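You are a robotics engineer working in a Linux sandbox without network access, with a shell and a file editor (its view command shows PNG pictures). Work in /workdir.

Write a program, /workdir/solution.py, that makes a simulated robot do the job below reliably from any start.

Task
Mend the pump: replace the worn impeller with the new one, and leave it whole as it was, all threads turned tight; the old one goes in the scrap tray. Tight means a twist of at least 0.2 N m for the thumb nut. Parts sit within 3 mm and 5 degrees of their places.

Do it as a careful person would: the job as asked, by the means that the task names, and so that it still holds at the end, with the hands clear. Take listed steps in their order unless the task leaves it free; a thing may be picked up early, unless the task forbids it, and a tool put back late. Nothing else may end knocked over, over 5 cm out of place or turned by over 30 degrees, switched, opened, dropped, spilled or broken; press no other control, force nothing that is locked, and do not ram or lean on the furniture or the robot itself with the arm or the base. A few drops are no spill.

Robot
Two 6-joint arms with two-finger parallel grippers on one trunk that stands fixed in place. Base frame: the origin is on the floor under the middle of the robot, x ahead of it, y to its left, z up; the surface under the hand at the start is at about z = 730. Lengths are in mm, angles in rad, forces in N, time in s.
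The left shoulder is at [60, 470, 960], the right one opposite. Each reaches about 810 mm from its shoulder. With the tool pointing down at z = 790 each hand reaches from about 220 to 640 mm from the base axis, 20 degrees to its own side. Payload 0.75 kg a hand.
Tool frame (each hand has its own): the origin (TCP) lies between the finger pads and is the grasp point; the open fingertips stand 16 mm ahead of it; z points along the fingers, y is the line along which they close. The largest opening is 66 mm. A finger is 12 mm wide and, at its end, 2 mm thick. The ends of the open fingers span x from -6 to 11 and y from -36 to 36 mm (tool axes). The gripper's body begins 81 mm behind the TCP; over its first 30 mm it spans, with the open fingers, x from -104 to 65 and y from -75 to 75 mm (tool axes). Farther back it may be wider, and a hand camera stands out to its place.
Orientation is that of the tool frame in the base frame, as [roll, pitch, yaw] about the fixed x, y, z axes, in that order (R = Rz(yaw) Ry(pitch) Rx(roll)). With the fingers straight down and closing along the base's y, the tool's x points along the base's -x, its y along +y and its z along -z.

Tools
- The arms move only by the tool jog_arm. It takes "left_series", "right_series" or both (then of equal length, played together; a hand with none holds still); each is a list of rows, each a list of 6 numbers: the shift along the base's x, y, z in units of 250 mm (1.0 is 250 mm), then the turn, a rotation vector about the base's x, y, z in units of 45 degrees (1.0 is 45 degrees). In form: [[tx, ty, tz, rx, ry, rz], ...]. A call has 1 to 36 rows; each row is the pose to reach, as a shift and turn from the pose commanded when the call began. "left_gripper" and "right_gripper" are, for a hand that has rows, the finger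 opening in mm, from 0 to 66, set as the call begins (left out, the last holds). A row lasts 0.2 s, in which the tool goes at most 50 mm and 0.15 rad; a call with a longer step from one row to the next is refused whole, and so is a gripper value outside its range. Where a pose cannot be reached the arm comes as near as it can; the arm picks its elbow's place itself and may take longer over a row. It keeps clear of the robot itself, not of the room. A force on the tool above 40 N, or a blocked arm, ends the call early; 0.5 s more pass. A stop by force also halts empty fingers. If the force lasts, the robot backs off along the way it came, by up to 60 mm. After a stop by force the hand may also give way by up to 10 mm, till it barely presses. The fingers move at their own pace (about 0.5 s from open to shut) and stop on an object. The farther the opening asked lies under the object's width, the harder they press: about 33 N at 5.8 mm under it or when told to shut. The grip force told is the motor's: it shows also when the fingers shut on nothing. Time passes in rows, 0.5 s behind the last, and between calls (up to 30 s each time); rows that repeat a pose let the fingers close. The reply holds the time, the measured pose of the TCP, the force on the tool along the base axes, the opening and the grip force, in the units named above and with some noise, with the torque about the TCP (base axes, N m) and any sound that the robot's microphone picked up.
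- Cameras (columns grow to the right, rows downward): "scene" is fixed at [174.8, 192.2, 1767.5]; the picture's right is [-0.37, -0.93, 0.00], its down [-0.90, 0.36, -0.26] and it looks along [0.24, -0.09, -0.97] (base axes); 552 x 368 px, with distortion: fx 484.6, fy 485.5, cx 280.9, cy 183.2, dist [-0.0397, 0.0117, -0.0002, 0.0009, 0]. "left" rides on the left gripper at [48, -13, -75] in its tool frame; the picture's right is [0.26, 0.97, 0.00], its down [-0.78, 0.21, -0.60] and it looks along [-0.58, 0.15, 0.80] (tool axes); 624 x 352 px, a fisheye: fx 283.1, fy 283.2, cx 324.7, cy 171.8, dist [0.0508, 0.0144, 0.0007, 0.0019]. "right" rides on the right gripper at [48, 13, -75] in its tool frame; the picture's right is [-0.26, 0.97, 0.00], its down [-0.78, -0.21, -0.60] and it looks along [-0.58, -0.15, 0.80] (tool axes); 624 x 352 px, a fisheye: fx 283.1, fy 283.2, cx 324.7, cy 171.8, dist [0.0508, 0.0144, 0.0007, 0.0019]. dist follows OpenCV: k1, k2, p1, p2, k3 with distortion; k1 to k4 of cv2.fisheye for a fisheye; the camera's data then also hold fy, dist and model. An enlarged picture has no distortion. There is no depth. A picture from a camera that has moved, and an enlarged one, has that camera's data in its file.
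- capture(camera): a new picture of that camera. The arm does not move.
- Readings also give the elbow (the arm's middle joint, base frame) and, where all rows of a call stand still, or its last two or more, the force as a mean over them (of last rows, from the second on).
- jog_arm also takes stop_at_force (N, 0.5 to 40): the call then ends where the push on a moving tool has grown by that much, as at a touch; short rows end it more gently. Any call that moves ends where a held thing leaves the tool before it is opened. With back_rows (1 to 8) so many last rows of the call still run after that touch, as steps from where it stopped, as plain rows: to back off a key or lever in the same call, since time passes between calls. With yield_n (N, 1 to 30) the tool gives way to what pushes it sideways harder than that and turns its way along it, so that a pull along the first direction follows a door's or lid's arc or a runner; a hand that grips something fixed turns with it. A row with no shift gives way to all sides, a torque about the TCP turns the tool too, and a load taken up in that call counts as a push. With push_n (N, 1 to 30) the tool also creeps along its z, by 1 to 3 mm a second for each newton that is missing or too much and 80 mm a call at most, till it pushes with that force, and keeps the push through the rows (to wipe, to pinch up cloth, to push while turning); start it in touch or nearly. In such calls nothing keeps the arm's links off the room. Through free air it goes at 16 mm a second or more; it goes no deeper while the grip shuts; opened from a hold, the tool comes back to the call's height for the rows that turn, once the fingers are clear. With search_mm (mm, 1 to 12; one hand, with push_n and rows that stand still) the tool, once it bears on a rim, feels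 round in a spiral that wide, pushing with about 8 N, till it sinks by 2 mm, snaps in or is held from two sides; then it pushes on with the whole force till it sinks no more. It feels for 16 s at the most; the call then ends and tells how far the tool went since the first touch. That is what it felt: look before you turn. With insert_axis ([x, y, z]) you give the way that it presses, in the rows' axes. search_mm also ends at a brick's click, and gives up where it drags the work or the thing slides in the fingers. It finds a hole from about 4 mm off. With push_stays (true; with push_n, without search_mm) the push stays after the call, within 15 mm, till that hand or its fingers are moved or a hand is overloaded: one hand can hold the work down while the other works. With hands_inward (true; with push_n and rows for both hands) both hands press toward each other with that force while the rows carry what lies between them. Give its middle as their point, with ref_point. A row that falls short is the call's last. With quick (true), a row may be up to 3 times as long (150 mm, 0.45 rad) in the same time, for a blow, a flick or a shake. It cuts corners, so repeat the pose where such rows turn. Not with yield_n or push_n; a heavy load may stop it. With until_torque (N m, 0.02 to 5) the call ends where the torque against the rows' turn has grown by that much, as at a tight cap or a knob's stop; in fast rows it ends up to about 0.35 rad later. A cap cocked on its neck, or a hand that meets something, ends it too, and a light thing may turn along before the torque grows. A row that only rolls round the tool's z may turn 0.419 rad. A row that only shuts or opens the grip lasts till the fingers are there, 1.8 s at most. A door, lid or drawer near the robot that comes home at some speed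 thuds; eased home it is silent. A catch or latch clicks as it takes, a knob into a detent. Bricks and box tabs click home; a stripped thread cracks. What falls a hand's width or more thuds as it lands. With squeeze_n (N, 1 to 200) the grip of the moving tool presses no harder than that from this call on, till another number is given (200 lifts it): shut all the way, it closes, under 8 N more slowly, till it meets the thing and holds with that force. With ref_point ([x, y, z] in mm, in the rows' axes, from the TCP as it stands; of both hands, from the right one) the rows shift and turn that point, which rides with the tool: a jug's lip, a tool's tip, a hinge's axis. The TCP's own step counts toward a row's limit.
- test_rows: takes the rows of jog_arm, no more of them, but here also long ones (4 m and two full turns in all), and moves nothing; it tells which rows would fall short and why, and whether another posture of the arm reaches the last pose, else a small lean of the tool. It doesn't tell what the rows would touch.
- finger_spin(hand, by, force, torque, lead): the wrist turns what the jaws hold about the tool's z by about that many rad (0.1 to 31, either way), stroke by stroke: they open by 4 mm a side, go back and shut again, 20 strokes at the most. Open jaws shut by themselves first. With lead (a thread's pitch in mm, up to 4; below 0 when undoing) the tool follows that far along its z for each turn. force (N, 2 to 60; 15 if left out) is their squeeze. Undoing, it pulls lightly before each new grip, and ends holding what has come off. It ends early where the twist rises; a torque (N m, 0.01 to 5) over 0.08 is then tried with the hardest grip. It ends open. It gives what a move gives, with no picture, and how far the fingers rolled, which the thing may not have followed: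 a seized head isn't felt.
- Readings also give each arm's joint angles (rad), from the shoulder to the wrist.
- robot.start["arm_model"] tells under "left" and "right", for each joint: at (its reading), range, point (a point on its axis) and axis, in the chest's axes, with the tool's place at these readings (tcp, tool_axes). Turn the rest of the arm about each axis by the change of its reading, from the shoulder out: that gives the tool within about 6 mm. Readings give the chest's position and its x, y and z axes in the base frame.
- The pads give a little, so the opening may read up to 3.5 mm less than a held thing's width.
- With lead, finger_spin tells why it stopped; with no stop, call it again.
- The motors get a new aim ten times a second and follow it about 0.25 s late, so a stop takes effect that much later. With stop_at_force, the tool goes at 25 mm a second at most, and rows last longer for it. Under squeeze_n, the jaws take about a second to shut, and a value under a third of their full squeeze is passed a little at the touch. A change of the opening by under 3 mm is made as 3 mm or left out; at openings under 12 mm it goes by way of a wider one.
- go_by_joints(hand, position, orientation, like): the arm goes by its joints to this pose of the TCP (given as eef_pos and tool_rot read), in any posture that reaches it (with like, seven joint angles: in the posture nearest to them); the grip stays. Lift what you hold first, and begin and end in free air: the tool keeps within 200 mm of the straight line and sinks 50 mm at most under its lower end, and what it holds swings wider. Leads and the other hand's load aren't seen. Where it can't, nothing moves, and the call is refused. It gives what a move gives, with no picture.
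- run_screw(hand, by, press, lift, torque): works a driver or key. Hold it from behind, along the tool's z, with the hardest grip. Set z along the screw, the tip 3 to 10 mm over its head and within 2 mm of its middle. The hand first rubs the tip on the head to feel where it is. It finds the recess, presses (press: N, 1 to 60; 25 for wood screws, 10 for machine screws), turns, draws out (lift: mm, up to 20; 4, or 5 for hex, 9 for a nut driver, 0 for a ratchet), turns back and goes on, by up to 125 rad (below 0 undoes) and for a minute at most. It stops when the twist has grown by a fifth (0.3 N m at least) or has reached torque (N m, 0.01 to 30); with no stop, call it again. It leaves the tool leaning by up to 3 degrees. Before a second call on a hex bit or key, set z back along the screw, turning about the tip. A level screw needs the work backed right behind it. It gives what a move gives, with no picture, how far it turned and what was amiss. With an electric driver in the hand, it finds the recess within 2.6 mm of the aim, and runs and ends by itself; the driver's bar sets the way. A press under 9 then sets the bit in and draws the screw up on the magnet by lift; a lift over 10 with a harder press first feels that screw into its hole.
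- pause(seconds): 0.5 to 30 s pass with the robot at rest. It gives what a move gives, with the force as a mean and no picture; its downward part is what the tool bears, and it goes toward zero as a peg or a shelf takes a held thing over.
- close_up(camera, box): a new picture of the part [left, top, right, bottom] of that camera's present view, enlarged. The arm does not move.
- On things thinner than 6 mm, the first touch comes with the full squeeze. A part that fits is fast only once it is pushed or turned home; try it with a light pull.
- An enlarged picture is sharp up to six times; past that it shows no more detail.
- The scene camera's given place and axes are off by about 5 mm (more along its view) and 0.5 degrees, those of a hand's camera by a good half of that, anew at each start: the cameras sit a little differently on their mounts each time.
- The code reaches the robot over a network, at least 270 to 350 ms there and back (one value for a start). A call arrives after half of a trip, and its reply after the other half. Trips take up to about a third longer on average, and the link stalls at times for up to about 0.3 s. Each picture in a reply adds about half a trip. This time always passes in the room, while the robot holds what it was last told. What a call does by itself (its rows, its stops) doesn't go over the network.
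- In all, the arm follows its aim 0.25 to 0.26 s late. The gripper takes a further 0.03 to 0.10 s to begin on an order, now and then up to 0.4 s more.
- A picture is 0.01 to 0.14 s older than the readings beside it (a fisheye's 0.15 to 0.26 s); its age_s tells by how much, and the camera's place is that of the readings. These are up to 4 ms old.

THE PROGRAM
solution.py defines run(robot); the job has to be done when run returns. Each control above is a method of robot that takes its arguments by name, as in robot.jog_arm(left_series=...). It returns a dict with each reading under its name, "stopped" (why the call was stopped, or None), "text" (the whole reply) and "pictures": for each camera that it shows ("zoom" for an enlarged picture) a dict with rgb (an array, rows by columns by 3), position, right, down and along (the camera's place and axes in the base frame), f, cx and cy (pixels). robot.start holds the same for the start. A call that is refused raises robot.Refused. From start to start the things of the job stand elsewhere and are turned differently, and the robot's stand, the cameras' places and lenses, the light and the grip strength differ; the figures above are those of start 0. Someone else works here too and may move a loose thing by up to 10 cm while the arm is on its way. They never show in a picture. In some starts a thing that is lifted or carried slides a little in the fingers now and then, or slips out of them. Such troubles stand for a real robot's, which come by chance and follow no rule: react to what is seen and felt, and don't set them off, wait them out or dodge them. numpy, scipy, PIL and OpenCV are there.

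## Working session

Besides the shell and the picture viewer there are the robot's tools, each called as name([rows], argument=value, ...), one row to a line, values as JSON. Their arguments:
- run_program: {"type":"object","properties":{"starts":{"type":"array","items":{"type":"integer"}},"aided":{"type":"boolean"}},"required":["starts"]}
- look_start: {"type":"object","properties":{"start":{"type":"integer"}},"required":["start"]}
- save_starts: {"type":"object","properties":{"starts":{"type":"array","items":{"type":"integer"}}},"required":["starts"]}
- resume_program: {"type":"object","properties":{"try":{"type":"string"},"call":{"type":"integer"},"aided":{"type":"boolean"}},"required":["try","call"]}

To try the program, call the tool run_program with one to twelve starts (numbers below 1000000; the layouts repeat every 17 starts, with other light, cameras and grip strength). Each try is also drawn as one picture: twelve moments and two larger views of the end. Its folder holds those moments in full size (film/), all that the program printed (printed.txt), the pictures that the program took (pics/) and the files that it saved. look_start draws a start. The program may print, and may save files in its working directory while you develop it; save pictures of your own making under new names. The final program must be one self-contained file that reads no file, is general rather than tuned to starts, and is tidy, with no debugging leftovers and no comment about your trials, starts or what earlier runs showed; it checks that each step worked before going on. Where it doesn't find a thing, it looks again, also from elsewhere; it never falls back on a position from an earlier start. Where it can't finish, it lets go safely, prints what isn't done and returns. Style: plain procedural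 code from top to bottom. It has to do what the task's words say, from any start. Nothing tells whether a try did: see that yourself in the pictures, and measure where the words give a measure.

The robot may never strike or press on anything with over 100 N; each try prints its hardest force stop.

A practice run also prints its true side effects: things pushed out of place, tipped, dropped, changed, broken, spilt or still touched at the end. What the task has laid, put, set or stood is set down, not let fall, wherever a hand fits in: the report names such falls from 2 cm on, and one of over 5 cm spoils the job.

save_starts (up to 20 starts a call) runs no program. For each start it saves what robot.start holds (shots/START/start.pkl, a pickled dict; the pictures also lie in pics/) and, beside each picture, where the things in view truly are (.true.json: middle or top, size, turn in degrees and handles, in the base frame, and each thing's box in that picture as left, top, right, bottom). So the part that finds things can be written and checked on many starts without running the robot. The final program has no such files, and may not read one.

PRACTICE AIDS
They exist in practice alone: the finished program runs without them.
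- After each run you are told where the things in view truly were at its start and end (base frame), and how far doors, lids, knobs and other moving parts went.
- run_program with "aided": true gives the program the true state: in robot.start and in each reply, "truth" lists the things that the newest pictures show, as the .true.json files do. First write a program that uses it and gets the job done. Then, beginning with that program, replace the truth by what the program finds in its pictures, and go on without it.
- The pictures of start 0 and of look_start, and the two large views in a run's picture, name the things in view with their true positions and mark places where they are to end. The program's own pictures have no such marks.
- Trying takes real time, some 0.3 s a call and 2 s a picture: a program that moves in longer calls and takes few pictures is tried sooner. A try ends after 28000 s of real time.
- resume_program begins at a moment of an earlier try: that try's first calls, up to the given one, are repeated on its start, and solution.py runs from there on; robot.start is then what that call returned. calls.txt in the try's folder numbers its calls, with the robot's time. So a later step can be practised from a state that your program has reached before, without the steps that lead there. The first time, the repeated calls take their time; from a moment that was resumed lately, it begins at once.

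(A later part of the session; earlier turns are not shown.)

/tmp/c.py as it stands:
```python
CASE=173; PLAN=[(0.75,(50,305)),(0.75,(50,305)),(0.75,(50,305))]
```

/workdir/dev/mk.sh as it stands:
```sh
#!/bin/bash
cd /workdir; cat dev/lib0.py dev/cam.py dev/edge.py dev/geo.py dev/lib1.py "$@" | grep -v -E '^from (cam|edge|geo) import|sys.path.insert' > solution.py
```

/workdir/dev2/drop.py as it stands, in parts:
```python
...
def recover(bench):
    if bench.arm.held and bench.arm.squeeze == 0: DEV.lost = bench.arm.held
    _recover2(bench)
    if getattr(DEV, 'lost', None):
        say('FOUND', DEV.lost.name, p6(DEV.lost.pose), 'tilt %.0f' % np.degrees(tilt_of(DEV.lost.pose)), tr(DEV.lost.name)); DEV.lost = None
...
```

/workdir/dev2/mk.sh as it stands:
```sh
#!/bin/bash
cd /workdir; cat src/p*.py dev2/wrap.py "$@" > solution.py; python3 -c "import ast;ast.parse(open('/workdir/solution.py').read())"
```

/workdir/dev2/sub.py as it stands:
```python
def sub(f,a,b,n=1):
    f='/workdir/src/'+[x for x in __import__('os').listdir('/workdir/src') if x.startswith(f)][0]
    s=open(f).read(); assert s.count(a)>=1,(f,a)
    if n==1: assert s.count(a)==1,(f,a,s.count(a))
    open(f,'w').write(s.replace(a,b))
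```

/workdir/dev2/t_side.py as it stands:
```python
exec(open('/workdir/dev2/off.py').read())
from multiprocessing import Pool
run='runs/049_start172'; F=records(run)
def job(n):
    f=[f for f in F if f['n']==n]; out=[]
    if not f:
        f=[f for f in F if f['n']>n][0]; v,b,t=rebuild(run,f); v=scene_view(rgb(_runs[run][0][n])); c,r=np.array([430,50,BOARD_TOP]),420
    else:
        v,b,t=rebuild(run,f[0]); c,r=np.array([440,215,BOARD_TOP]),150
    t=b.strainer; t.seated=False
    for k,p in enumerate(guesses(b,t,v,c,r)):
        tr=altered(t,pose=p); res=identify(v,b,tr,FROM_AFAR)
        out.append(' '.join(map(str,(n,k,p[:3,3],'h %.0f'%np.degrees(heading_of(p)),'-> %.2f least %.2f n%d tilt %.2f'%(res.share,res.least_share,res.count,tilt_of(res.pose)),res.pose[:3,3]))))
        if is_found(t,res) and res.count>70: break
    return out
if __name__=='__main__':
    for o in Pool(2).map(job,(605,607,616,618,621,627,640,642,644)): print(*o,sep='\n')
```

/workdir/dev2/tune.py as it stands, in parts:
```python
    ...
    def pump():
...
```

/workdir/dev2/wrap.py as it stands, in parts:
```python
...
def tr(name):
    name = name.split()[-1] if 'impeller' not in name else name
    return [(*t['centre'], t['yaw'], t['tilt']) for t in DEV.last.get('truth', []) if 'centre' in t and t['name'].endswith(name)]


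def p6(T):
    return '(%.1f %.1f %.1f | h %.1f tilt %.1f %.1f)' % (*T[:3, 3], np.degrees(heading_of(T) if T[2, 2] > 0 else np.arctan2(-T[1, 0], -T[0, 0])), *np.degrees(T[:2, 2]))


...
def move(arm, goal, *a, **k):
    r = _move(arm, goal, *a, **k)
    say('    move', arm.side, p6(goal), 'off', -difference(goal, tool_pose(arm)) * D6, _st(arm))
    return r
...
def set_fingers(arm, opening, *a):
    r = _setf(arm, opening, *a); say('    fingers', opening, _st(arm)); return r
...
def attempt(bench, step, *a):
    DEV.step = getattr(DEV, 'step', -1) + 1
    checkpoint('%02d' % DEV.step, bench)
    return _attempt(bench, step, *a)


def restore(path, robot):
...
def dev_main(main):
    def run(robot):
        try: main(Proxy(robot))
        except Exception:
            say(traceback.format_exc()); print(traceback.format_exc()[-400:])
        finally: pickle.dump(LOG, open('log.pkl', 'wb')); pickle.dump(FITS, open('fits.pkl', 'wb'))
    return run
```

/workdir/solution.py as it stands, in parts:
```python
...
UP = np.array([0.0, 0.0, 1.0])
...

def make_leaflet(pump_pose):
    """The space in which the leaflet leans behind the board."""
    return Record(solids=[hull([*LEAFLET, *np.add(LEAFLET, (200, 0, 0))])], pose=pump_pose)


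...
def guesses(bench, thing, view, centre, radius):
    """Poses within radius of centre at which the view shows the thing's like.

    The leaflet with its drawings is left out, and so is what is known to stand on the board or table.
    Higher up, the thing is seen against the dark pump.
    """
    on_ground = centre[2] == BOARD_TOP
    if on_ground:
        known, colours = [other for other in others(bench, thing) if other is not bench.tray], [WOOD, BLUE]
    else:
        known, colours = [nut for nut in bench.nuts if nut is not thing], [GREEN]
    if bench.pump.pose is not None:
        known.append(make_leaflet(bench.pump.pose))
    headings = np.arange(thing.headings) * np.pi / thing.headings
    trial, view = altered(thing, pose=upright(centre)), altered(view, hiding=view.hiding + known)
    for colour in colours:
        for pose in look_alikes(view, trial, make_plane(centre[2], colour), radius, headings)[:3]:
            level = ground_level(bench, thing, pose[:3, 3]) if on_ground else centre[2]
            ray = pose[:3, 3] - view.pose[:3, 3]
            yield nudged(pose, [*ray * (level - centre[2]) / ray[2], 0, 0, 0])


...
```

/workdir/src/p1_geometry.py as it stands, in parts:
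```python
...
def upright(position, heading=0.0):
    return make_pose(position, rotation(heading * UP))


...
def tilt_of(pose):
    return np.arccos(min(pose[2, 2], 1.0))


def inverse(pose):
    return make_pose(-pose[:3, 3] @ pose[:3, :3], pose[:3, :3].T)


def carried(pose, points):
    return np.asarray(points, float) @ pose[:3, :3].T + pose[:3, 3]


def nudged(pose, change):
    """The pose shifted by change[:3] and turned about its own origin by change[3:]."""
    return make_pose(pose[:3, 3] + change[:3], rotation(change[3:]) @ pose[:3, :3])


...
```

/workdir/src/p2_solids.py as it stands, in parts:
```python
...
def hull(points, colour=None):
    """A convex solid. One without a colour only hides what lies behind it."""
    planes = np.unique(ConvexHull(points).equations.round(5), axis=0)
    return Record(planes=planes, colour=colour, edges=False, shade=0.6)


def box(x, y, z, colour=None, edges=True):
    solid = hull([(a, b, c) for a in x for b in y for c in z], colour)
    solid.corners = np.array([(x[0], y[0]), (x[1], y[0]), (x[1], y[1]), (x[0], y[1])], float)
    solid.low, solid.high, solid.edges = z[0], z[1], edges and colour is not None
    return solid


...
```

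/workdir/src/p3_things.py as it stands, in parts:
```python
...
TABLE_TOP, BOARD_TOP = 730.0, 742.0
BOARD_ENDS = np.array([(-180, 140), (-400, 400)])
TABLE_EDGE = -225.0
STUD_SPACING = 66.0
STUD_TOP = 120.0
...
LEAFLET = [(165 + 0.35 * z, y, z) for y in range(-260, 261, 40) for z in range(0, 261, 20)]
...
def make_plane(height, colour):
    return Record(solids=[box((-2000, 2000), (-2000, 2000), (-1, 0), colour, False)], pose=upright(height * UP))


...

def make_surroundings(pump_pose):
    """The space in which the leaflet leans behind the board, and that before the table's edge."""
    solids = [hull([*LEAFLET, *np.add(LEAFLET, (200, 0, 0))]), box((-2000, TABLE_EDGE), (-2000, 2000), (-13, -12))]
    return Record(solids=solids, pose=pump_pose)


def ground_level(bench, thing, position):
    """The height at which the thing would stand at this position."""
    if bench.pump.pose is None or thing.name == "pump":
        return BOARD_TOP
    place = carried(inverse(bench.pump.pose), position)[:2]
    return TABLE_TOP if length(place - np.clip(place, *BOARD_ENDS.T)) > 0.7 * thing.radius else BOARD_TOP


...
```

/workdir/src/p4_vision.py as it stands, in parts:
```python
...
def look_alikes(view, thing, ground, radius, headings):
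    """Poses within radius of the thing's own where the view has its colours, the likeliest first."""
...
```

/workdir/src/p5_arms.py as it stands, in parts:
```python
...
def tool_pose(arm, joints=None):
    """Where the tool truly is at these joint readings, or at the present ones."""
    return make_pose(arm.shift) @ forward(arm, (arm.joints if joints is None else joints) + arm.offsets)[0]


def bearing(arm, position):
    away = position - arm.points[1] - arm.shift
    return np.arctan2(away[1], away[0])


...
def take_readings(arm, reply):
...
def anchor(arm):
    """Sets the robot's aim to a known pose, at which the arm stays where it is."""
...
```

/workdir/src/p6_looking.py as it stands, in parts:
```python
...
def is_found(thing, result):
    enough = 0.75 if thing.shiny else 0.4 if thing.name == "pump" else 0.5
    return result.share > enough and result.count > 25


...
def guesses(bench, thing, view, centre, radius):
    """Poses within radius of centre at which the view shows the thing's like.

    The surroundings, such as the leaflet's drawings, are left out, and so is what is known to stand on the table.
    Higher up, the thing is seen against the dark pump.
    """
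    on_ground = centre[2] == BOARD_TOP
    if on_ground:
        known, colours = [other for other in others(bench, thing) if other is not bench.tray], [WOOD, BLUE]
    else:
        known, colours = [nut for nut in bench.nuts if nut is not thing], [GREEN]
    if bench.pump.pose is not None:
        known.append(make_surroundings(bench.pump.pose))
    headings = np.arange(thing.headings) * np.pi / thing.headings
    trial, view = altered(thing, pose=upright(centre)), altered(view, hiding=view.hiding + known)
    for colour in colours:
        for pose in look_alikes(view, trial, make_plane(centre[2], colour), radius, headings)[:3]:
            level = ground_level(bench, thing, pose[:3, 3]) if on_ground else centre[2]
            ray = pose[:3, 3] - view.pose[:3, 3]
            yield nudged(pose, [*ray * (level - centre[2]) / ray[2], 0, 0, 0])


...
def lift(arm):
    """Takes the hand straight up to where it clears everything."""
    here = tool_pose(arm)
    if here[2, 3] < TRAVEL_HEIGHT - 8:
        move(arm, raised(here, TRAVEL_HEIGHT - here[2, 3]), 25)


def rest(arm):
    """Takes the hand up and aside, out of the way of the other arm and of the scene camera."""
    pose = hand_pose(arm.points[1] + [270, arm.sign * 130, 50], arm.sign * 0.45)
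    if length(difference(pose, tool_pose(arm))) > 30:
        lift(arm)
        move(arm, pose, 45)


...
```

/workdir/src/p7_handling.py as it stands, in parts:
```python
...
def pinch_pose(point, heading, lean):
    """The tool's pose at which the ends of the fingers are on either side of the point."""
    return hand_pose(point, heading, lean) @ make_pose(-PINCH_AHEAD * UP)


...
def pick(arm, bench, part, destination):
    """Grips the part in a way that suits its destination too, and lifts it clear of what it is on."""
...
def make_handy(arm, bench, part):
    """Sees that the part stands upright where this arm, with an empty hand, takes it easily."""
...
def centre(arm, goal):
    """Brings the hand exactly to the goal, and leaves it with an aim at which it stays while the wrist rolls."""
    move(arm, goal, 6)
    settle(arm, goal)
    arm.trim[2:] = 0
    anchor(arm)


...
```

```bash
cd /workdir; cat > /tmp/e.py <<'E'
exec(open('/workdir/dev2/sub.py').read())
sub('p3', '''def make_surroundings(pump_pose):
    """The space in which the leaflet leans behind the board, and that before the table's edge."""
    solids = [hull([*LEAFLET, *np.add(LEAFLET, (200, 0, 0))]), box((-2000, TABLE_EDGE), (-2000, 2000), (-13, -12))]
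    return Record(solids=solids, pose=pump_pose)
''', '''def make_leaflet(pump_pose):
    """The space in which the leaflet leans behind the board."""
    return Record(solids=[hull([*LEAFLET, *np.add(LEAFLET, (200, 0, 0))])], pose=pump_pose)
''')
sub('p3', '''TABLE_EDGE = -225.0
''', '')
sub('p6', "make_surroundings(", "make_leaflet(")
sub('p6', '''    The surroundings, such as the leaflet's drawings, are left out, and so is what is known to stand on the table.
''', '''    The leaflet with its drawings is left out, and so is what is known to stand on the board or table.
''')
sub('p6', "    return result.share > enough and result.count > 25", "    return result.share > enough and result.least_share > 0.15 and result.count > 25")
E
python3 /tmp/e.py; python3 dev2/t_side.py
cat > dev2/x20.py <<'E'

def experiment(robot):
    bench = restore('/workdir/runs/049_start172/state_10.pkl', robot)
    arm, part = bench.left, bench.strainer
    for a in (bench.left, bench.right):
        if a.side + '_tool_rot' in robot.start: take_readings(a, robot.start)
    anchor(arm)
    part.seated = False; part.pose = upright([*carried(bench.pump.pose, [-27, 96, 0])[:2], BOARD_TOP]); bench.missing = part
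    recover(bench)
    print(p6(part.pose), '%.2f' % tilt_of(part.pose), tr(part.name))
    for k in range(AGAIN):
        attempt(bench, lambda bench: make_handy(arm, bench, part))
        print(p6(part.pose), '%.2f' % tilt_of(part.pose), tr(part.name))
        pick(arm, bench, part, part.pose); here = tool_pose(arm)
        lift(arm)
        spot = carried(bench.pump.pose, [*SPOTS[k], 0])
        hand = nudged(pinch_pose(spot + 130 * UP, bearing(arm, spot) + TURNS[k], 0), np.zeros(6))
        move(arm, hand)
        move(arm, pinch_pose(spot + 42 * UP, bearing(arm, spot) + TURNS[k], LEANS[k]))
        arm.held = None; set_fingers(arm, 66); move(arm, hand)
        part.pose = upright(spot); bench.missing = part; recover(bench)
        print('dropped', p6(part.pose), '%.2f' % tilt_of(part.pose), tr(part.name))
    print(attempt(bench, install, part), p6(part.pose), tr(part.name))
    rest(bench.arm); robot.capture(camera='scene')
run = dev_main(experiment)
E
echo "AGAIN=0" > /tmp/c.py; dev2/mk.sh /tmp/c.py dev2/x20.py; sed -n 598,604p runs/049_start172/calls.txt | cut -c1-150
```

```text
605 0 [411.   256.43 742.  ] h 135 -> 0.41 least 0.34 n56 tilt 1.56 [393.   258.17 768.9 ]
605 1 [402.71 252.29 742.  ] h 165 -> 0.71 least 0.44 n90 tilt 1.58 [390.79 254.02 768.85]
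607 0 [278.57 199.02 730.  ] h 150 -> 0.37 least 0.09 n32 tilt 1.57 [301.28 183.09 756.9 ]
607 1 [278.57 203.33 730.  ] h 135 -> 0.65 least 0.20 n97 tilt 1.57 [279.91 203.63 756.9 ]
616 0 [328.13 144.56 742.  ] h 15 -> 0.75 least 0.00 n158 tilt 1.50 [353.69 144.72 768.9 ]
616 1 [319.84 144.56 742.  ] h 30 -> 0.05 least 0.02 n13 tilt 0.00 [325.35 155.49 742.72]
616 2 [415.14 256.43 742.  ] h 135 -> 0.57 least 0.52 n77 tilt 1.56 [395.52 256.37 768.89]
618 0 [277.18 121.27 730.  ] h 105 -> 0.61 least 0.37 n133 tilt 1.57 [283.52 127.5  756.89]
621 0 [326.43 370.35 742.  ] h 15 -> 0.41 least 0.00 n89 tilt 1.53 [297.44 372.24 768.9 ]
621 1 [326.43 366.21 742.  ] h 165 -> 0.40 least 0.00 n87 tilt 1.53 [297.54 367.82 768.9 ]
621 2 [326.43 370.35 742.  ] h 0 -> 0.41 least 0.00 n90 tilt 1.53 [297.48 372.81 768.9 ]
621 3 [-67.6  483.76 730.  ] h 150 -> 0.32 least 0.27 n50 tilt 0.00 [-75.24 477.47 730.11]
621 4 [273.14 214.25 730.  ] h 165 -> 0.42 least 0.00 n71 tilt 1.59 [298.64 217.46 756.9 ]
621 5 [-25.71 496.33 730.  ] h 90 -> 0.45 least 0.25 n73 tilt 0.48 [-32.57 502.77 730.8 ]
627 0 [322.29 370.35 742.  ] h 15 -> 0.43 least 0.00 n68 tilt 1.60 [301.28 377.47 768.9 ]
627 1 [306.66 272.91 730.  ] h 165 -> 0.52 least 0.50 n79 tilt 1.61 [300.26 266.76 756.9 ]
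640 0 [411.   248.14 742.  ] h 165 -> 0.71 least 0.67 n155 tilt 1.55 [391.3  254.5  768.67]
642 0 [419.29 252.29 742.  ] h 150 -> 0.70 least 0.66 n85 tilt 1.57 [392.39 254.66 768.85]

598 1236.9 s jog_arm
599 1238.3 s jog_arm
600 1239.3 s jog_arm
601 1241.0 s jog_arm
602 1244.2 s jog_arm
603 1244.5 s capture
604 1258.2 s jog_arm
```

resume_program(try="049_start172", call=601, aided=true)

```text
start 172: the program ran to its end; ended at 1552 s after 79 calls; force stops 0; side effects: none; picture: runs/058_start172/film.png
truly, at the start (base frame, mm): new impeller middle [617.0, -195.0, 753.0], turned 136.0 degrees; pump cover middle [529.0, 130.0, 852.0], turned -90.0 degrees; inlet strainer middle [529.0, 130.0, 863.0], turned -90.0 degrees; thumb nut middle [529.0, 196.0, 858.0], turned -90.0 degrees; thumb nut middle [529.0, 64.0, 858.0], turned -90.0 degrees; scrap tray top [439.0, -140.0, 746.0], turned -90.0 degrees; coolant pump middle [536.0, 130.0, 802.0], turned -90.0 degrees; pump board middle [509.0, 130.0, 742.0], turned -90.0 degrees; scrap tray middle [439.0, -140.0, 754.0], turned -90.0 degrees
truly, at the end (base frame, mm): pump cover middle [530.0, 129.0, 852.0], turned -90.0 degrees; inlet strainer middle [530.0, 128.0, 863.0], turned -90.0 degrees; thumb nut middle [530.0, 309.0, 750.0], turned 171.0 degrees; thumb nut middle [461.0, 309.0, 750.0], turned 135.0 degrees; worn impeller middle [440.0, -140.0, 757.0], turned -121.0 degrees; scrap tray top [439.0, -140.0, 746.0], turned -90.0 degrees
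(447.3 50.4 849.0 | h 161.0 tilt -0.6 -31.3) 0.58 [(405.0, 244.0, 769.0, -108.0, 90)]
Trouble: the strainer is not where it was.
Trouble: the strainer is not where it was.
True (531.5 132.0 846.3 | h -0.7 tilt 0.0 0.0) [(530.0, 128.0, 863.0, -90.0, 0)]
```

```bash
cd /workdir; grep -v -E "  fit .*share 0\.[0-4]" runs/058_start172/dev.txt | cut -c1-215 | head -130
```

```text
[584 1242s] RECOVER
[585 1244s]     fingers 66.0 F [ 1.4 -1.1  0. ] T [ 0.    0.15 -0.02] w 65.8 0
[585 1244s] SEARCH strainer
[585 1244s] SPOT_FROM_HAND left strainer
[586 1247s]     move left (452.2 258.1 964.0 | h -29.4 tilt 0.0 0.0) off [ 1.12 -1.49 -0.12 -0.25 -0.18  0.07] F [ 0.7  0.5 -0.6] T [-0.04 -0.11  0.01] w 65.8 0
[587 1247s] SPOT_FROM_HAND left strainer
[588 1263s]     move left (451.5 200.5 964.0 | h 27.9 tilt 0.0 0.0) off [-0.21  1.34 -1.12  0.14  0.22 -0.01] F [-3.3  1.5 -0.9] T [ 0.02 -0.03 -0.01] w 65.8 0
[589 1263s]   fit 92 strainer share 0.54 n 7 (534.6 136.0 846.7 | h -1.4 tilt 2.7 11.9) moved [ 4.04  6.09  0.4   2.27  2.48 -1.22] [(405.0, 244.0, 769.0, -108.0, 90)]
[589 1263s] SPOT_FROM_HAND left strainer
[590 1283s]     move left (501.0 288.5 964.0 | h -86.7 tilt 0.0 0.0) off [ 0.26 -0.08 -1.    0.11  0.13  0.23] F [-0.1 -0.5  0.6] T [0.09 0.08 0.  ] w 65.8 0
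[591 1283s]   fit 298 strainer share 0.52 n 68 (423.4 245.0 769.0 | h 173.2 tilt -54.4 17.8) moved [ 6.71  0.04  0.07  0.34  0.85 -3.13] [(405.0, 244.0, 769.0, -108.0, 90)]
[591 1283s]   fit 299 strainer share 0.57 n 83 (422.6 242.5 768.9 | h 149.8 tilt -54.2 18.7) moved [ 5.9  -2.48  0.03 -0.07  0.85 -4.01] [(405.0, 244.0, 769.0, -108.0, 90)]
[591 1283s]   fit 301 strainer share 0.83 n 53 (391.2 254.4 768.9 | h 149.7 tilt 54.3 -18.2) moved [ 7.5   0.62 -0.04 -0.31 -0.01 -3.53] [(405.0, 244.0, 769.0, -108.0, 90)]
[591 1283s]   fit 318 strainer share 0.50 n 67 (422.8 243.4 769.0 | h 171.6 tilt -53.9 19.4) moved [ 7.84 -1.58  0.08  0.07  0.21 10.16] [(405.0, 244.0, 769.0, -108.0, 90)]
[591 1283s]   fit 320 strainer share 0.61 n 46 (394.2 262.6 768.9 | h 66.4 tilt 52.5 -23.1) moved [ 8.77  0.53  0.   -0.16  0.12  6.27] [(405.0, 244.0, 769.0, -108.0, 90)]
[591 1283s]   fit 321 strainer share 0.56 n 41 (395.2 264.7 768.9 | h 144.0 tilt 52.1 -23.9) moved [ 9.76  2.64 -0.01  0.05 -0.24  5.31] [(405.0, 244.0, 769.0, -108.0, 90)]
[591 1283s]   fit 322 strainer share 0.55 n 72 (423.3 245.1 769.0 | h 173.7 tilt -54.6 17.4) moved [ 6.75 -3.8   0.09  0.29  0.73 -2.06] [(405.0, 244.0, 769.0, -108.0, 90)]
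[591 1283s]   fit 323 strainer share 0.57 n 82 (423.0 243.6 769.0 | h 149.8 tilt -54.1 18.7) moved [ 6.35 -5.33  0.08 -0.11  0.81 -3.39] [(405.0, 244.0, 769.0, -108.0, 90)]
[591 1283s]   fit 325 strainer share 0.83 n 53 (391.3 254.6 768.9 | h 149.7 tilt 54.3 -18.3) moved [ 7.49 -3.56 -0.03 -0.27 -0.02 -2.93] [(405.0, 244.0, 769.0, -108.0, 90)]
[591 1283s]   fit 351 strainer share 0.83 n 53 (391.2 254.4 768.9 | h -30.3 tilt 54.3 -18.2) moved [ 3.43  0.81 -0.04 -0.32 -0.05 -4.18] [(405.0, 244.0, 769.0, -108.0, 90)]
[591 1283s]   fit 390 strainer share 0.57 n 48 (453.8 74.4 865.0 | h 15.0 tilt -0.2 -31.0) moved [ 2.59 -0.83  1.26 -1.57 -0.25 -0.06] [(405.0, 244.0, 769.0, -108.0, 90)]
[591 1283s]   fit 396 strainer share 0.72 n 55 (453.7 74.9 865.3 | h 6.9 tilt -0.3 -31.1) moved [-0.09  0.51  0.27  0.11  0.02 -0.1 ] [(405.0, 244.0, 769.0, -108.0, 90)]
[591 1283s]   fit 425 strainer share 0.71 n 54 (454.0 74.8 865.2 | h 10.1 tilt -0.3 -31.1) moved [-0.08 -0.15 -0.32  0.61  0.03  0.09] [(405.0, 244.0, 769.0, -108.0, 90)]
[591 1283s]   fit 454 strainer share 0.55 n 43 (451.0 58.1 855.9 | h 7.9 tilt 5.1 -30.2) moved [ 1.81  0.32  1.98 -1.11  5.41  1.59] [(405.0, 244.0, 769.0, -108.0, 90)]
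[591 1283s]   fit 483 strainer share 0.55 n 41 (451.0 60.8 857.5 | h 6.6 tilt 3.5 -30.4) moved [ 1.61  2.53  3.33 -0.96  4.03  0.85] [(405.0, 244.0, 769.0, -108.0, 90)]
[591 1283s]   fit 541 strainer share 0.52 n 51 (454.2 50.8 857.1 | h -10.2 tilt -0.3 -23.3) moved [ 1.77  9.99  4.36  1.32 -0.49  1.73] [(405.0, 244.0, 769.0, -108.0, 90)]
[591 1283s]   fit 570 strainer share 0.56 n 47 (460.8 61.5 861.7 | h -7.4 tilt -0.4 -24.9) moved [ 2.78  9.88  4.37  1.59  0.24 -0.65] [(405.0, 244.0, 769.0, -108.0, 90)]
[591 1283s]   fit 593 strainer share 0.51 n 77 (447.3 50.0 848.8 | h 165.0 tilt -0.6 -31.3) moved [ 0.24 -4.45  1.09 -1.3  -0.58 -0.18] [(405.0, 244.0, 769.0, -108.0, 90)]
[591 1283s]   fit 599 strainer share 0.57 n 107 (447.3 50.4 849.0 | h 161.0 tilt -0.6 -31.3) moved [ 0.03  0.31  0.18 -0.01 -0.03  0.04] [(405.0, 244.0, 769.0, -108.0, 90)]
[592 1283s]   fit 613 pump share 0.83 n 382 (530.1 132.9 741.8 | h -0.4 tilt 0.1 0.0) moved [-0.48  0.5  -0.21 -0.    0.06  0.17] [(536.0, 129.0, 802.0, -90.0, 0)]
[592 1283s] CHECKPOINT 00 call 592
[592 1283s] INSTALL strainer
[592 1283s] PARK left strainer
[592 1283s] PICK left strainer
[593 1318s]     move left (447.1 39.4 963.9 | h -94.7 tilt 0.0 0.0) off [ 0.06  0.26  8.69 -3.91 -3.62 -0.03] F [-2.4  4.1  0. ] T [0.07 0.01 0.02] w 65.8 0
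[594 1320s]     move left (447.1 39.4 918.8 | h -94.7 tilt 0.0 0.0) off [ 0.55 -0.74 -2.49 -0.52 -0.48 -0.12] F [ 5.2 -5.4  0.8] T [-0.03  0.07  0.02] w 65.8 0
[595 1320s] TROUBLE in pick the strainer is not where it was
[595 1320s] RECOVER
[596 1324s]     fingers 66.0 F [ 3.5 -2.6  0.5] T [-0.01  0.04  0.01] w 65.8 0
[596 1324s] SEARCH strainer
[596 1324s] SPOT_FROM_HAND left strainer
[597 1330s]     move left (407.3 95.1 964.0 | h -48.2 tilt 0.0 0.0) off [ 0.08 -0.59 -2.44 -0.08 -0.01  0.05] F [-0.8  0.1 -1.1] T [-0.05 -0.07  0.01] w 65.8 0
[598 1330s]   fit 659 strainer share 0.67 n 10 (557.0 130.1 768.9 | h -92.8 tilt -57.2 3.0) moved [ 9.88 -2.67  0.    0.06 -0.04 -2.59] [(405.0, 244.0, 769.0, -108.0, 90)]
[598 1330s]   fit 713 strainer share 0.64 n 93 (350.5 -8.2 768.9 | h -169.3 tilt -57.2 0.7) moved [11.14 -0.27 -0.    0.34  2.43 14.29] [(405.0, 244.0, 769.0, -108.0, 90)]
[598 1330s]   fit 714 strainer share 0.66 n 110 (350.5 -7.4 768.9 | h 167.8 tilt -57.2 0.7) moved [11.15  0.49 -0.    0.36  2.49 14.31] [(405.0, 244.0, 769.0, -108.0, 90)]
[598 1330s]   fit 718 strainer share 0.69 n 124 (350.5 -4.3 768.9 | h 167.8 tilt -57.2 0.7) moved [10.62 -0.56 -0.    0.03  2.41 -0.05] [(405.0, 244.0, 769.0, -108.0, 90)]
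[598 1330s] SPOT_FROM_HAND left strainer
[599 1364s]     move left (388.1 40.8 964.0 | h 9.1 tilt 0.0 0.0) off [-0.19  0.51 -1.76  0.31  0.19 -0.03] F [-2.4  3.4 -2. ] T [-0.05 -0.07  0.01] w 65.8 0
[600 1364s]   fit 975 strainer share 0.59 n 73 (350.2 116.4 768.9 | h -85.3 tilt -57.3 0.7) moved [ 6.54 -0.42 -0.   -0.01 -1.09 -1.36] [(405.0, 244.0, 769.0, -108.0, 90)]
[600 1364s]   fit 976 strainer share 0.59 n 71 (350.2 116.0 768.9 | h 84.1 tilt -57.3 0.6) moved [ 6.53 -0.8  -0.    0.01 -1.08 -1.23] [(405.0, 244.0, 769.0, -108.0, 90)]
[600 1364s]   fit 995 strainer share 0.60 n 74 (350.2 115.9 768.9 | h -85.1 tilt -57.3 0.7) moved [-5.88 -0.73 -0.   -0.01 -1.14 -0.67] [(405.0, 244.0, 769.0, -108.0, 90)]
[600 1364s]   fit 996 strainer share 0.59 n 71 (350.2 116.6 768.9 | h 83.9 tilt -57.3 0.6) moved [-5.87 -0.02 -0.   -0.   -1.13 -0.59] [(405.0, 244.0, 769.0, -108.0, 90)]
[600 1364s]   fit 1032 strainer share 0.54 n 67 (350.2 120.4 768.9 | h 83.9 tilt -57.3 0.6) moved [ 11.36  -0.84  -0.     0.17  -1.12 -16.24] [(405.0, 244.0, 769.0, -108.0, 90)]
[600 1364s] SPOT_FROM_HAND left strainer
[601 1392s]     move left (463.3 108.2 964.0 | h -105.5 tilt 0.0 0.0) off [-0.39 -0.85 -1.09  0.02  0.07  0.02] F [ 7.1 -5.2  1.7] T [ 0.11  0.05 -0.01] w 65.8 0
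[602 1392s]   fit 1163 strainer share 0.60 n 133 (281.6 131.9 756.9 | h 109.2 tilt 7.7 -56.8) moved [12.19 -5.01 -0.01 -0.29 -0.02  7.71] [(405.0, 244.0, 769.0, -108.0, 90)]
[602 1392s]   fit 1167 strainer share 0.61 n 134 (281.8 131.9 756.9 | h 109.2 tilt 7.7 -56.8) moved [16.64 -4.44 -0.01 -0.28 -0.04 -6.62] [(405.0, 244.0, 769.0, -108.0, 90)]
[602 1392s] INSTALL strainer
[602 1392s] PARK left strainer
[602 1392s] PICK left strainer
[603 1404s]     move left (284.5 112.1 963.2 | h -82.0 tilt 0.0 0.0) off [ 0.21 -0.73  0.44 -0.12 -0.23 -0.05] F [ 2.  -2.5  0.1] T [0.07 0.06 0.01] w 65.8 0
[604 1406s]     move left (284.5 112.1 812.0 | h -82.0 tilt 0.0 0.0) off [ 0.97 -1.37  0.62 -0.1   0.03 -0.23] F [ 2.4 -3.1  0.5] T [ 0.08  0.11 -0.01] w 65.8 0
[605 1406s] TROUBLE in pick the strainer is not where it was
[605 1406s] RECOVER
[606 1410s]     fingers 66.0 F [ 1.2 -1.5 -0.2] T [ 0.02  0.   -0.02] w 65.8 0
[607 1413s]     move left (285.1 111.1 832.5 | h -82.3 tilt -0.0 -0.1) off [-0.06  0.21 -1.46  0.04 -0.02  0.19] F [ 2.3 -3.3 -0.2] T [0.1  0.04 0.  ] w 65.8 0
[608 1415s]     move left (285.1 111.3 924.0 | h -82.1 tilt -0.0 -0.1) off [-0.    1.02 -1.51  0.11 -0.09  0.24] F [ 1.5 -2.4 -0.3] T [ 0.15  0.01 -0.03] w 65.8 0
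[608 1415s] SEARCH strainer
[608 1415s] SPOT_FROM_HAND left strainer
[609 1418s]     move left (250.0 182.8 964.0 | h -58.0 tilt 0.0 0.0) off [ 0.34  0.32  0.35 -0.08 -0.05  0.07] F [ 0.5 -0.6 -0.1] T [-0.03  0.03 -0.03] w 65.8 0
[610 1418s]   fit 1218 strainer share 0.69 n 144 (391.8 254.1 768.8 | h 148.9 tilt 54.3 -18.3) moved [-7.25 -3.49 -0.12 -1.28 -0.91 -3.69] [(405.0, 244.0, 769.0, -108.0, 90)]
[610 1418s] INSTALL strainer
[610 1418s] PARK left strainer
[610 1418s] PICK left strainer
[611 1428s]     move left (410.8 247.7 964.5 | h -16.3 tilt 0.0 0.0) off [-1.35  1.2  -1.21  0.22  0.25  0.03] F [-2.1  0.1 -1. ] T [-0.1  -0.07  0.03] w 65.8 0
[612 1430s]     move left (410.8 247.7 824.2 | h -16.3 tilt 0.0 0.0) off [ 0.56 -1.51  0.5  -0.26 -0.18 -0.19] F [ 2.1 -0.8 -0.3] T [0.02 0.1  0.02] w 65.8 0
[613 1430s]   fit 1227 strainer share 0.81 n 176 (390.9 254.0 767.9 | h 148.5 tilt 54.2 -18.5) moved [-0.88 -0.11 -0.85 -0.06  0.78 -0.14] [(405.0, 244.0, 769.0, -108.0, 90)]
[614 1433s]     move left (409.9 247.6 797.1 | h -16.3 tilt 0.0 0.0) off [-0.05 -0.01  0.29 -0.04 -0.01 -0.19] F [ 0.4 -0.2 -1.1] T [-0.02  0.06  0.02] w 65.8 0
[615 1435s]     move left (409.9 247.6 781.1 | h -16.3 tilt 0.0 0.0) off [-0.26 -0.53  0.08  0.07  0.03  0.3 ] F [-0.9  0.1 -1.1] T [-0.01 -0.12  0.03] w 65.8 0
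[615 1435s]     settle 0 off [-0.26 -0.53  0.08  0.07  0.03  0.3 ] trim [ 0.69  1.12 -0.05 -0.8   0.27  0.58]
[616 1437s]     fingers 0 F [-1.8  1.  -0.9] T [-0.04 -0.07  0.05] w 51.8 33
[617 1439s]     move left (409.4 247.2 796.5 | h -16.2 tilt -0.3 0.1) off [-0.    0.09 -1.78  0.02  0.13 -0.04] F [ 2.8 -1.3 -0.8] T [ 0.03  0.13 -0.02] w 51.7 33
[618 1442s]     move left (409.4 247.3 924.0 | h -16.2 tilt -0.4 0.1) off [-0.15  1.22 -1.14  0.35  0.11  0.21] F [-1.4  0.9 -1.9] T [-0.03 -0.13  0.  ] w 51.7 33
[619 1448s]     move left (414.0 417.0 924.0 | h 81.7 tilt 5.1 34.8) off [ 0.85 -0.56  0.03 -0.22  0.01  0.14] F [ 2.3 -1.8 -0.7] T [-0.01  0.09  0.07] w 51.7 33
[620 1450s]     move left (414.0 417.0 807.7 | h 81.7 tilt 5.1 34.8) off [-0.3  -0.68  0.04 -0.26 -0.08  0.01] F [-1.6  0.8 -0.6] T [-0.09 -0.03  0.02] w 51.7 33
[620 1450s] SET_DOWN left
[620 1450s] CHECK_GRASP left
[621 1450s]   fit 1228 strainer share 0.83 n 125 (411.9 409.5 785.4 | h -112.0 tilt 9.0 44.1) moved [-0.91  0.44  0.32 -0.01  0.37  0.14] [(410.0, 418.0, 797.0, -17.0, 52)]
[621 1450s]   fit 1229 strainer share 0.81 n 123 (411.9 409.4 785.5 | h -111.9 tilt 9.0 44.1) moved [-0.95  0.34  0.36  0.01  0.48  0.25] [(410.0, 418.0, 797.0, -17.0, 52)]
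[622 1452s]     move left (414.0 417.0 804.7 | h 81.7 tilt 5.1 34.8) off [-0.02 -0.81 -0.91 -0.12 -0.08 -0.02] F [-1.2  1.1 -0.3] T [-0.07 -0.07 -0.05] w 51.7 33
[623 1454s]     move left (414.0 417.0 793.7 | h 81.7 tilt 5.1 34.8) off [ 0.12 -0.76 -1.73 -0.09 -0.06  0.11] F [-0.9  0.5 -1.2] T [-0.09 -0.05 -0.05] w 51.7 33
[624 1456s]     move left (414.0 417.0 784.7 | h 81.7 tilt 5.1 34.8) off [-0.49 -0.29 -1.02 -0.15  0.11  0.14] F [ 0.7  0.  -0.7] T [0.07 0.04 0.1 ] w 51.7 33
[625 1458s]     move left (414.0 417.0 775.7 | h 81.7 tilt 5.1 34.8) off [ 3.56 -0.75  7.37 -0.02 -0.81 -0.18] F [-1.7  0.  11.2] T [0.14 0.06 0.04] w 51.7 33
[626 1459s]     fingers 66 F [-0.5  0.9  2.7] T [0.12 0.03 0.01] w 65.7 0
[627 1461s]     move left (417.0 415.5 793.1 | h 82.2 tilt 5.7 34.5) off [-1.5   0.24 -2.94  0.09  0.45  0.08] F [ 1.2 -0.4 -1.6] T [0.1  0.04 0.07] w 65.7 0
[628 1463s]     move left (417.0 415.5 823.1 | h 82.2 tilt 5.7 34.5) off [-0.25 -0.33 -1.64 -0.1  -0.05  0.06] F [-0.4  0.3 -0.3] T [-0.01 -0.01 -0.04] w 65.7 0
[629 1463s]   fit 1230 strainer share 0.96 n 228 (414.2 411.5 740.9 | h -107.9 tilt -0.0 0.0) moved [-1.68  1.87 -1.07 -0.03 -0.01  4.67] [(410.0, 408.0, 759.0, -17.0, 0)]
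[629 1463s]   fit 1231 strainer share 0.96 n 227 (414.2 411.6 740.8 | h -107.9 tilt -0.0 0.1) moved [-0.    0.11 -0.12 -0.02 -0.    0.02] [(410.0, 408.0, 759.0, -17.0, 0)]
[630 1468s]     move left (416.1 415.9 941.8 | h 82.4 tilt 5.4 34.7) off [-0.01 -0.53 -1.13 -0.14  0.23  0.09] F [ 1.9 -1.5 -0.5] T [0.05 0.09 0.06] w 65.7 0
[631 1473s]     move left (530.1 132.9 941.8 | h -0.4 tilt 0.0 0.0) off [-0.88  0.08  3.82 -0.99 -1.43 -0.11] F [ 0.4 -0.3  0.6] T [ 0.    0.04 -0.02] w 65.7 0
[632 1473s]   fit 1232 pump share 0.71 n 231 (531.4 132.5 741.9 | h -0.6 tilt 0.0 -0.0) moved [ 1.34 -0.36  0.08  0.03  0.02 -0.24] [(536.0, 129.0, 802.0, -90.0, 0)]
[632 1473s] PICK left strainer
[633 1481s]     move left (414.2 411.5 945.8 | h 72.1 tilt 0.0 0.0) off [ 0.77 -0.36  0.67 -0.02 -0.13 -0.24] F [ 2.2 -1.   0.7] T [0.   0.01 0.01] w 65.7 0
[634 1484s]     move left (414.2 411.5 813.9 | h 72.1 tilt 0.0 0.0) off [ 0.69  0.09  0.36 -0.03 -0.18 -0.02] F [-0.1  0.4 -1. ] T [ 0.   -0.06 -0.02] w 65.7 0
[635 1484s]   fit 1233 strainer share 0.83 n 271 (413.7 411.8 740.7 | h -108.1 tilt 0.0 0.0) moved [-0.51  0.26 -0.21 -0.04  0.03 -0.16] [(410.0, 408.0, 759.0, -17.0, 0)]
[635 1484s]   fit 1234 strainer share 0.83 n 272 (413.7 411.8 740.7 | h -108.1 tilt 0.1 0.1) moved [-0.02  0.   -0.05 -0.04  0.03  0.01] [(410.0, 408.0, 759.0, -17.0, 0)]
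[636 1488s]     move left (413.7 411.8 787.7 | h 71.9 tilt 0.0 0.0) off [-0.12  0.94  0.18  0.09 -0.09 -0.14] F [-1.1  0.7 -1.1] T [ 0.02 -0.09  0.01] w 65.7 0
[637 1490s]     move left (413.7 411.8 771.7 | h 71.9 tilt 0.0 0.0) off [ 0.55 -0.19  0.21 -0.05  0.04  0.  ] F [-0.4 -0.8 -1.6] T [ 0.02 -0.08  0.02] w 65.7 0
[637 1490s]     settle 0 off [ 0.55 -0.19  0.21 -0.05  0.04  0.  ] trim [ 1.11 -0.16  2.95 -1.59  0.26  0.32]
[638 1491s]     fingers 0 F [ 0.  -0.9  0.5] T [ 0.    0.   -0.05] w 52.8 34
[639 1493s]     move left (414.2 411.6 787.0 | h 71.9 tilt -0.0 -0.1) off [-1.37  0.68 -1.21  0.22  0.25 -0.05] F [-0.5 -0.3 -0.6] T [0.   0.07 0.03] w 52.8 33
[639 1493s] INSERT left
[640 1496s]     move left (412.9 412.3 924.0 | h 71.9 tilt -0.3 0.2) off [-1.26 -0.58 -2.55  0.    0.33 -0.01] F [-0.2  0.1 -2.7] T [-0.06 -0.08  0.02] w 52.8 33
[641 1501s]     move left (531.4 132.5 924.0 | h -0.6 tilt -0.1 0.0) off [-1.48 -0.05  0.83 -0.24 -0.66  0.06] F [-4.2  1.1 -1. ] T [-0.03  0.04  0.  ] w 52.8 33
[642 1503s]     move left (531.4 132.5 907.2 | h -0.6 tilt -0.1 0.0) off [0.4  0.91 0.58 0.24 0.18 0.02] F [-6.9  4.8 -2.7] T [-0.09 -0.09  0.04] w 52.8 34
[643 1503s]   fit 1235 pump share 0.78 n 76 (530.9 132.8 742.1 | h -0.6 tilt 0.0 -0.0) moved [-0.53  0.28  0.2   0.01  0.01  0.01] [(536.0, 129.0, 802.0, -90.0, 0)]
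[643 1503s] CHECK_GRASP left
[644 1503s]   fit 1236 strainer share 0.87 n 250 (530.9 133.5 876.9 | h 179.4 tilt 0.4 -0.2) moved [-0.56 -0.02 -0.11  0.    0.26 -0.1 ] [(530.0, 130.0, 893.0, -90.0, 1)]
[644 1503s]   fit 1237 strainer share 0.86 n 249 (530.9 133.5 876.9 | h 179.4 tilt 0.5 -0.2) moved [-0.56 -0.01 -0.14  0.    0.3  -0.09] [(530.0, 130.0, 893.0, -90.0, 1)]
[644 1503s]   fit 1238 strainer share 0.86 n 249 (530.9 133.5 876.9 | h 179.4 tilt 0.5 -0.2) moved [ 0.01  0.    0.    0.   -0.   -0.01] [(530.0, 130.0, 893.0, -90.0, 1)]
[645 1508s]     move left (531.3 132.8 896.5 | h -0.5 tilt 0.2 0.0) off [-1.18  0.24 -8.86  0.52  0.56 -0.33] F [11.3 -6.3  0.6] T [ 0.08  0.02 -0.01] w 52.8 33
[649 1514s]     settle 4 off [ 0.27  0.01 -1.83  0.14  0.17 -0.04] trim [ 0.49 -3.57 -1.44 -0.39  1.68  0.02]
[650 1516s]     move left (531.3 132.8 888.5 | h -0.5 tilt 0.2 0.0) off [ 1.26 -0.65  5.01 -0.35 -0.46  0.24] F [ 9.3 -5.5  5.5] T [-0.01  0.1   0.04] w 52.8 33
[651 1520s]     FEEL (1.0,) off [ 0.56 -0.21  3.1  -0.19 -0.01 -0.14] F [ 5.5 -3.5  0.3] T [ 0.04  0.13 -0.04] w 52.8 33
[652 1525s]     FEEL (1.5,) off [-0.32 -0.9   5.33 -0.23 -0.3  -0.27] F [-7.2  4.  -1.8] T [-0.04 -0.11  0.03] w 52.8 33
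[653 1530s]     FEEL (2.0,) off [-0.2   0.2   3.55 -0.08 -0.16  0.23] F [-6.9  3.9 -1.6] T [-0.08 -0.05 -0.04] w 52.8 33
[654 1535s]     FEEL (2.5,) off [-0.12 -0.6  -0.75  0.02  0.1  -0.  ] F [ 5.3 -4.1  0.4] T [ 0.07  0.03 -0.02] w 52.8 33
[655 1537s]     move left (531.2 132.2 875.0 | h -0.5 tilt 0.2 0.0) off [ 0.3  -0.54  3.66  0.03 -0.   -0.25] F [-6.9  3.1 -3.1] T [-0.12 -0.11  0.01] w 52.8 34
[656 1539s]     fingers 63 F [ 5.  -3.1  0.9] T [ 0.04  0.1  -0.01] w 62.8 0
[657 1541s]     move left (532.4 131.7 890.7 | h -0.5 tilt 0.5 -0.1) off [ 0.39  0.02  0.39 -0.1  -0.18  0.11] F [ 8.7 -6.   1.2] T [ 0.01  0.09 -0.01] w 62.8 0
```

```bash
cd /workdir; cat > /tmp/e.py <<'E'
exec(open('/workdir/dev2/sub.py').read())
sub('p3', '''STUD_SPACING = 66.0''', '''TABLE_EDGE = -215.0
STUD_SPACING = 66.0''')
sub('p3', '''def ground_level(''', '''def is_over_table(bench, pose):
    return bench.pump.pose is None or carried(inverse(bench.pump.pose), pose[:3, 3])[0] > TABLE_EDGE


def ground_level(''')
sub('p6', '''        for pose in look_alikes(view, trial, make_plane(centre[2], colour), radius, headings)[:3]:
''', '''        poses = look_alikes(view, trial, make_plane(centre[2], colour), radius, headings)
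        for pose in [pose for pose in poses if is_over_table(bench, pose)][:3]:
''')
E
python3 /tmp/e.py; python3 dev2/t_side.py; dev2/mk.sh dev2/drop.py
```

```text
605 0 [411.   256.43 742.  ] h 135 -> 0.41 least 0.34 n56 tilt 1.56 [393.   258.17 768.9 ]
605 1 [402.71 252.29 742.  ] h 165 -> 0.71 least 0.44 n90 tilt 1.58 [390.79 254.02 768.85]

616 0 [328.13 144.56 742.  ] h 15 -> 0.75 least 0.00 n158 tilt 1.50 [353.69 144.72 768.9 ]
616 1 [319.84 144.56 742.  ] h 30 -> 0.05 least 0.02 n13 tilt 0.00 [325.35 155.49 742.72]
616 2 [415.14 256.43 742.  ] h 135 -> 0.57 least 0.52 n77 tilt 1.56 [395.52 256.37 768.89]

621 0 [326.43 370.35 742.  ] h 15 -> 0.41 least 0.00 n89 tilt 1.53 [297.44 372.24 768.9 ]
621 1 [326.43 366.21 742.  ] h 165 -> 0.40 least 0.00 n87 tilt 1.53 [297.54 367.82 768.9 ]
621 2 [326.43 370.35 742.  ] h 0 -> 0.41 least 0.00 n90 tilt 1.53 [297.48 372.81 768.9 ]
621 3 [479.71 -95.   742.  ] h 15 -> 0.26 least 0.20 n62 tilt 0.00 [477.95 -96.53 742.04]
621 4 [ 479.71 -166.78  742.  ] h 165 -> 0.20 least 0.18 n41 tilt 0.00 [ 465.96 -174.01  741.92]
621 5 [ 492.14 -169.57  742.  ] h 0 -> 0.19 least 0.12 n38 tilt 0.00 [ 486.4  -166.17  741.83]
627 0 [322.29 370.35 742.  ] h 15 -> 0.43 least 0.00 n68 tilt 1.60 [301.28 377.47 768.9 ]
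627 1 [684.06 -45.29 742.  ] h 0 -> 0.29 least 0.26 n81 tilt 0.00 [716.57 -69.96 743.06]
627 2 [326.43 362.06 742.  ] h 165 -> 0.40 least 0.00 n87 tilt 1.53 [297.41 363.88 768.9 ]
627 3 [479.71 -95.   742.  ] h 15 -> 0.26 least 0.23 n63 tilt 0.00 [477.12 -96.67 742.13]
627 4 [ 479.71 -166.78  742.  ] h 165 -> 0.19 least 0.15 n39 tilt 0.00 [ 466.85 -174.46  741.78]
627 5 [ 492.14 -169.57  742.  ] h 0 -> 0.30 least 0.20 n61 tilt 0.78 [ 480.72 -163.14  742.65]
640 0 [411.   248.14 742.  ] h 165 -> 0.71 least 0.67 n155 tilt 1.55 [391.3  254.5  768.67]
642 0 [419.29 252.29 742.  ] h 150 -> 0.70 least 0.66 n85 tilt 1.57 [392.39 254.66 768.85]
```

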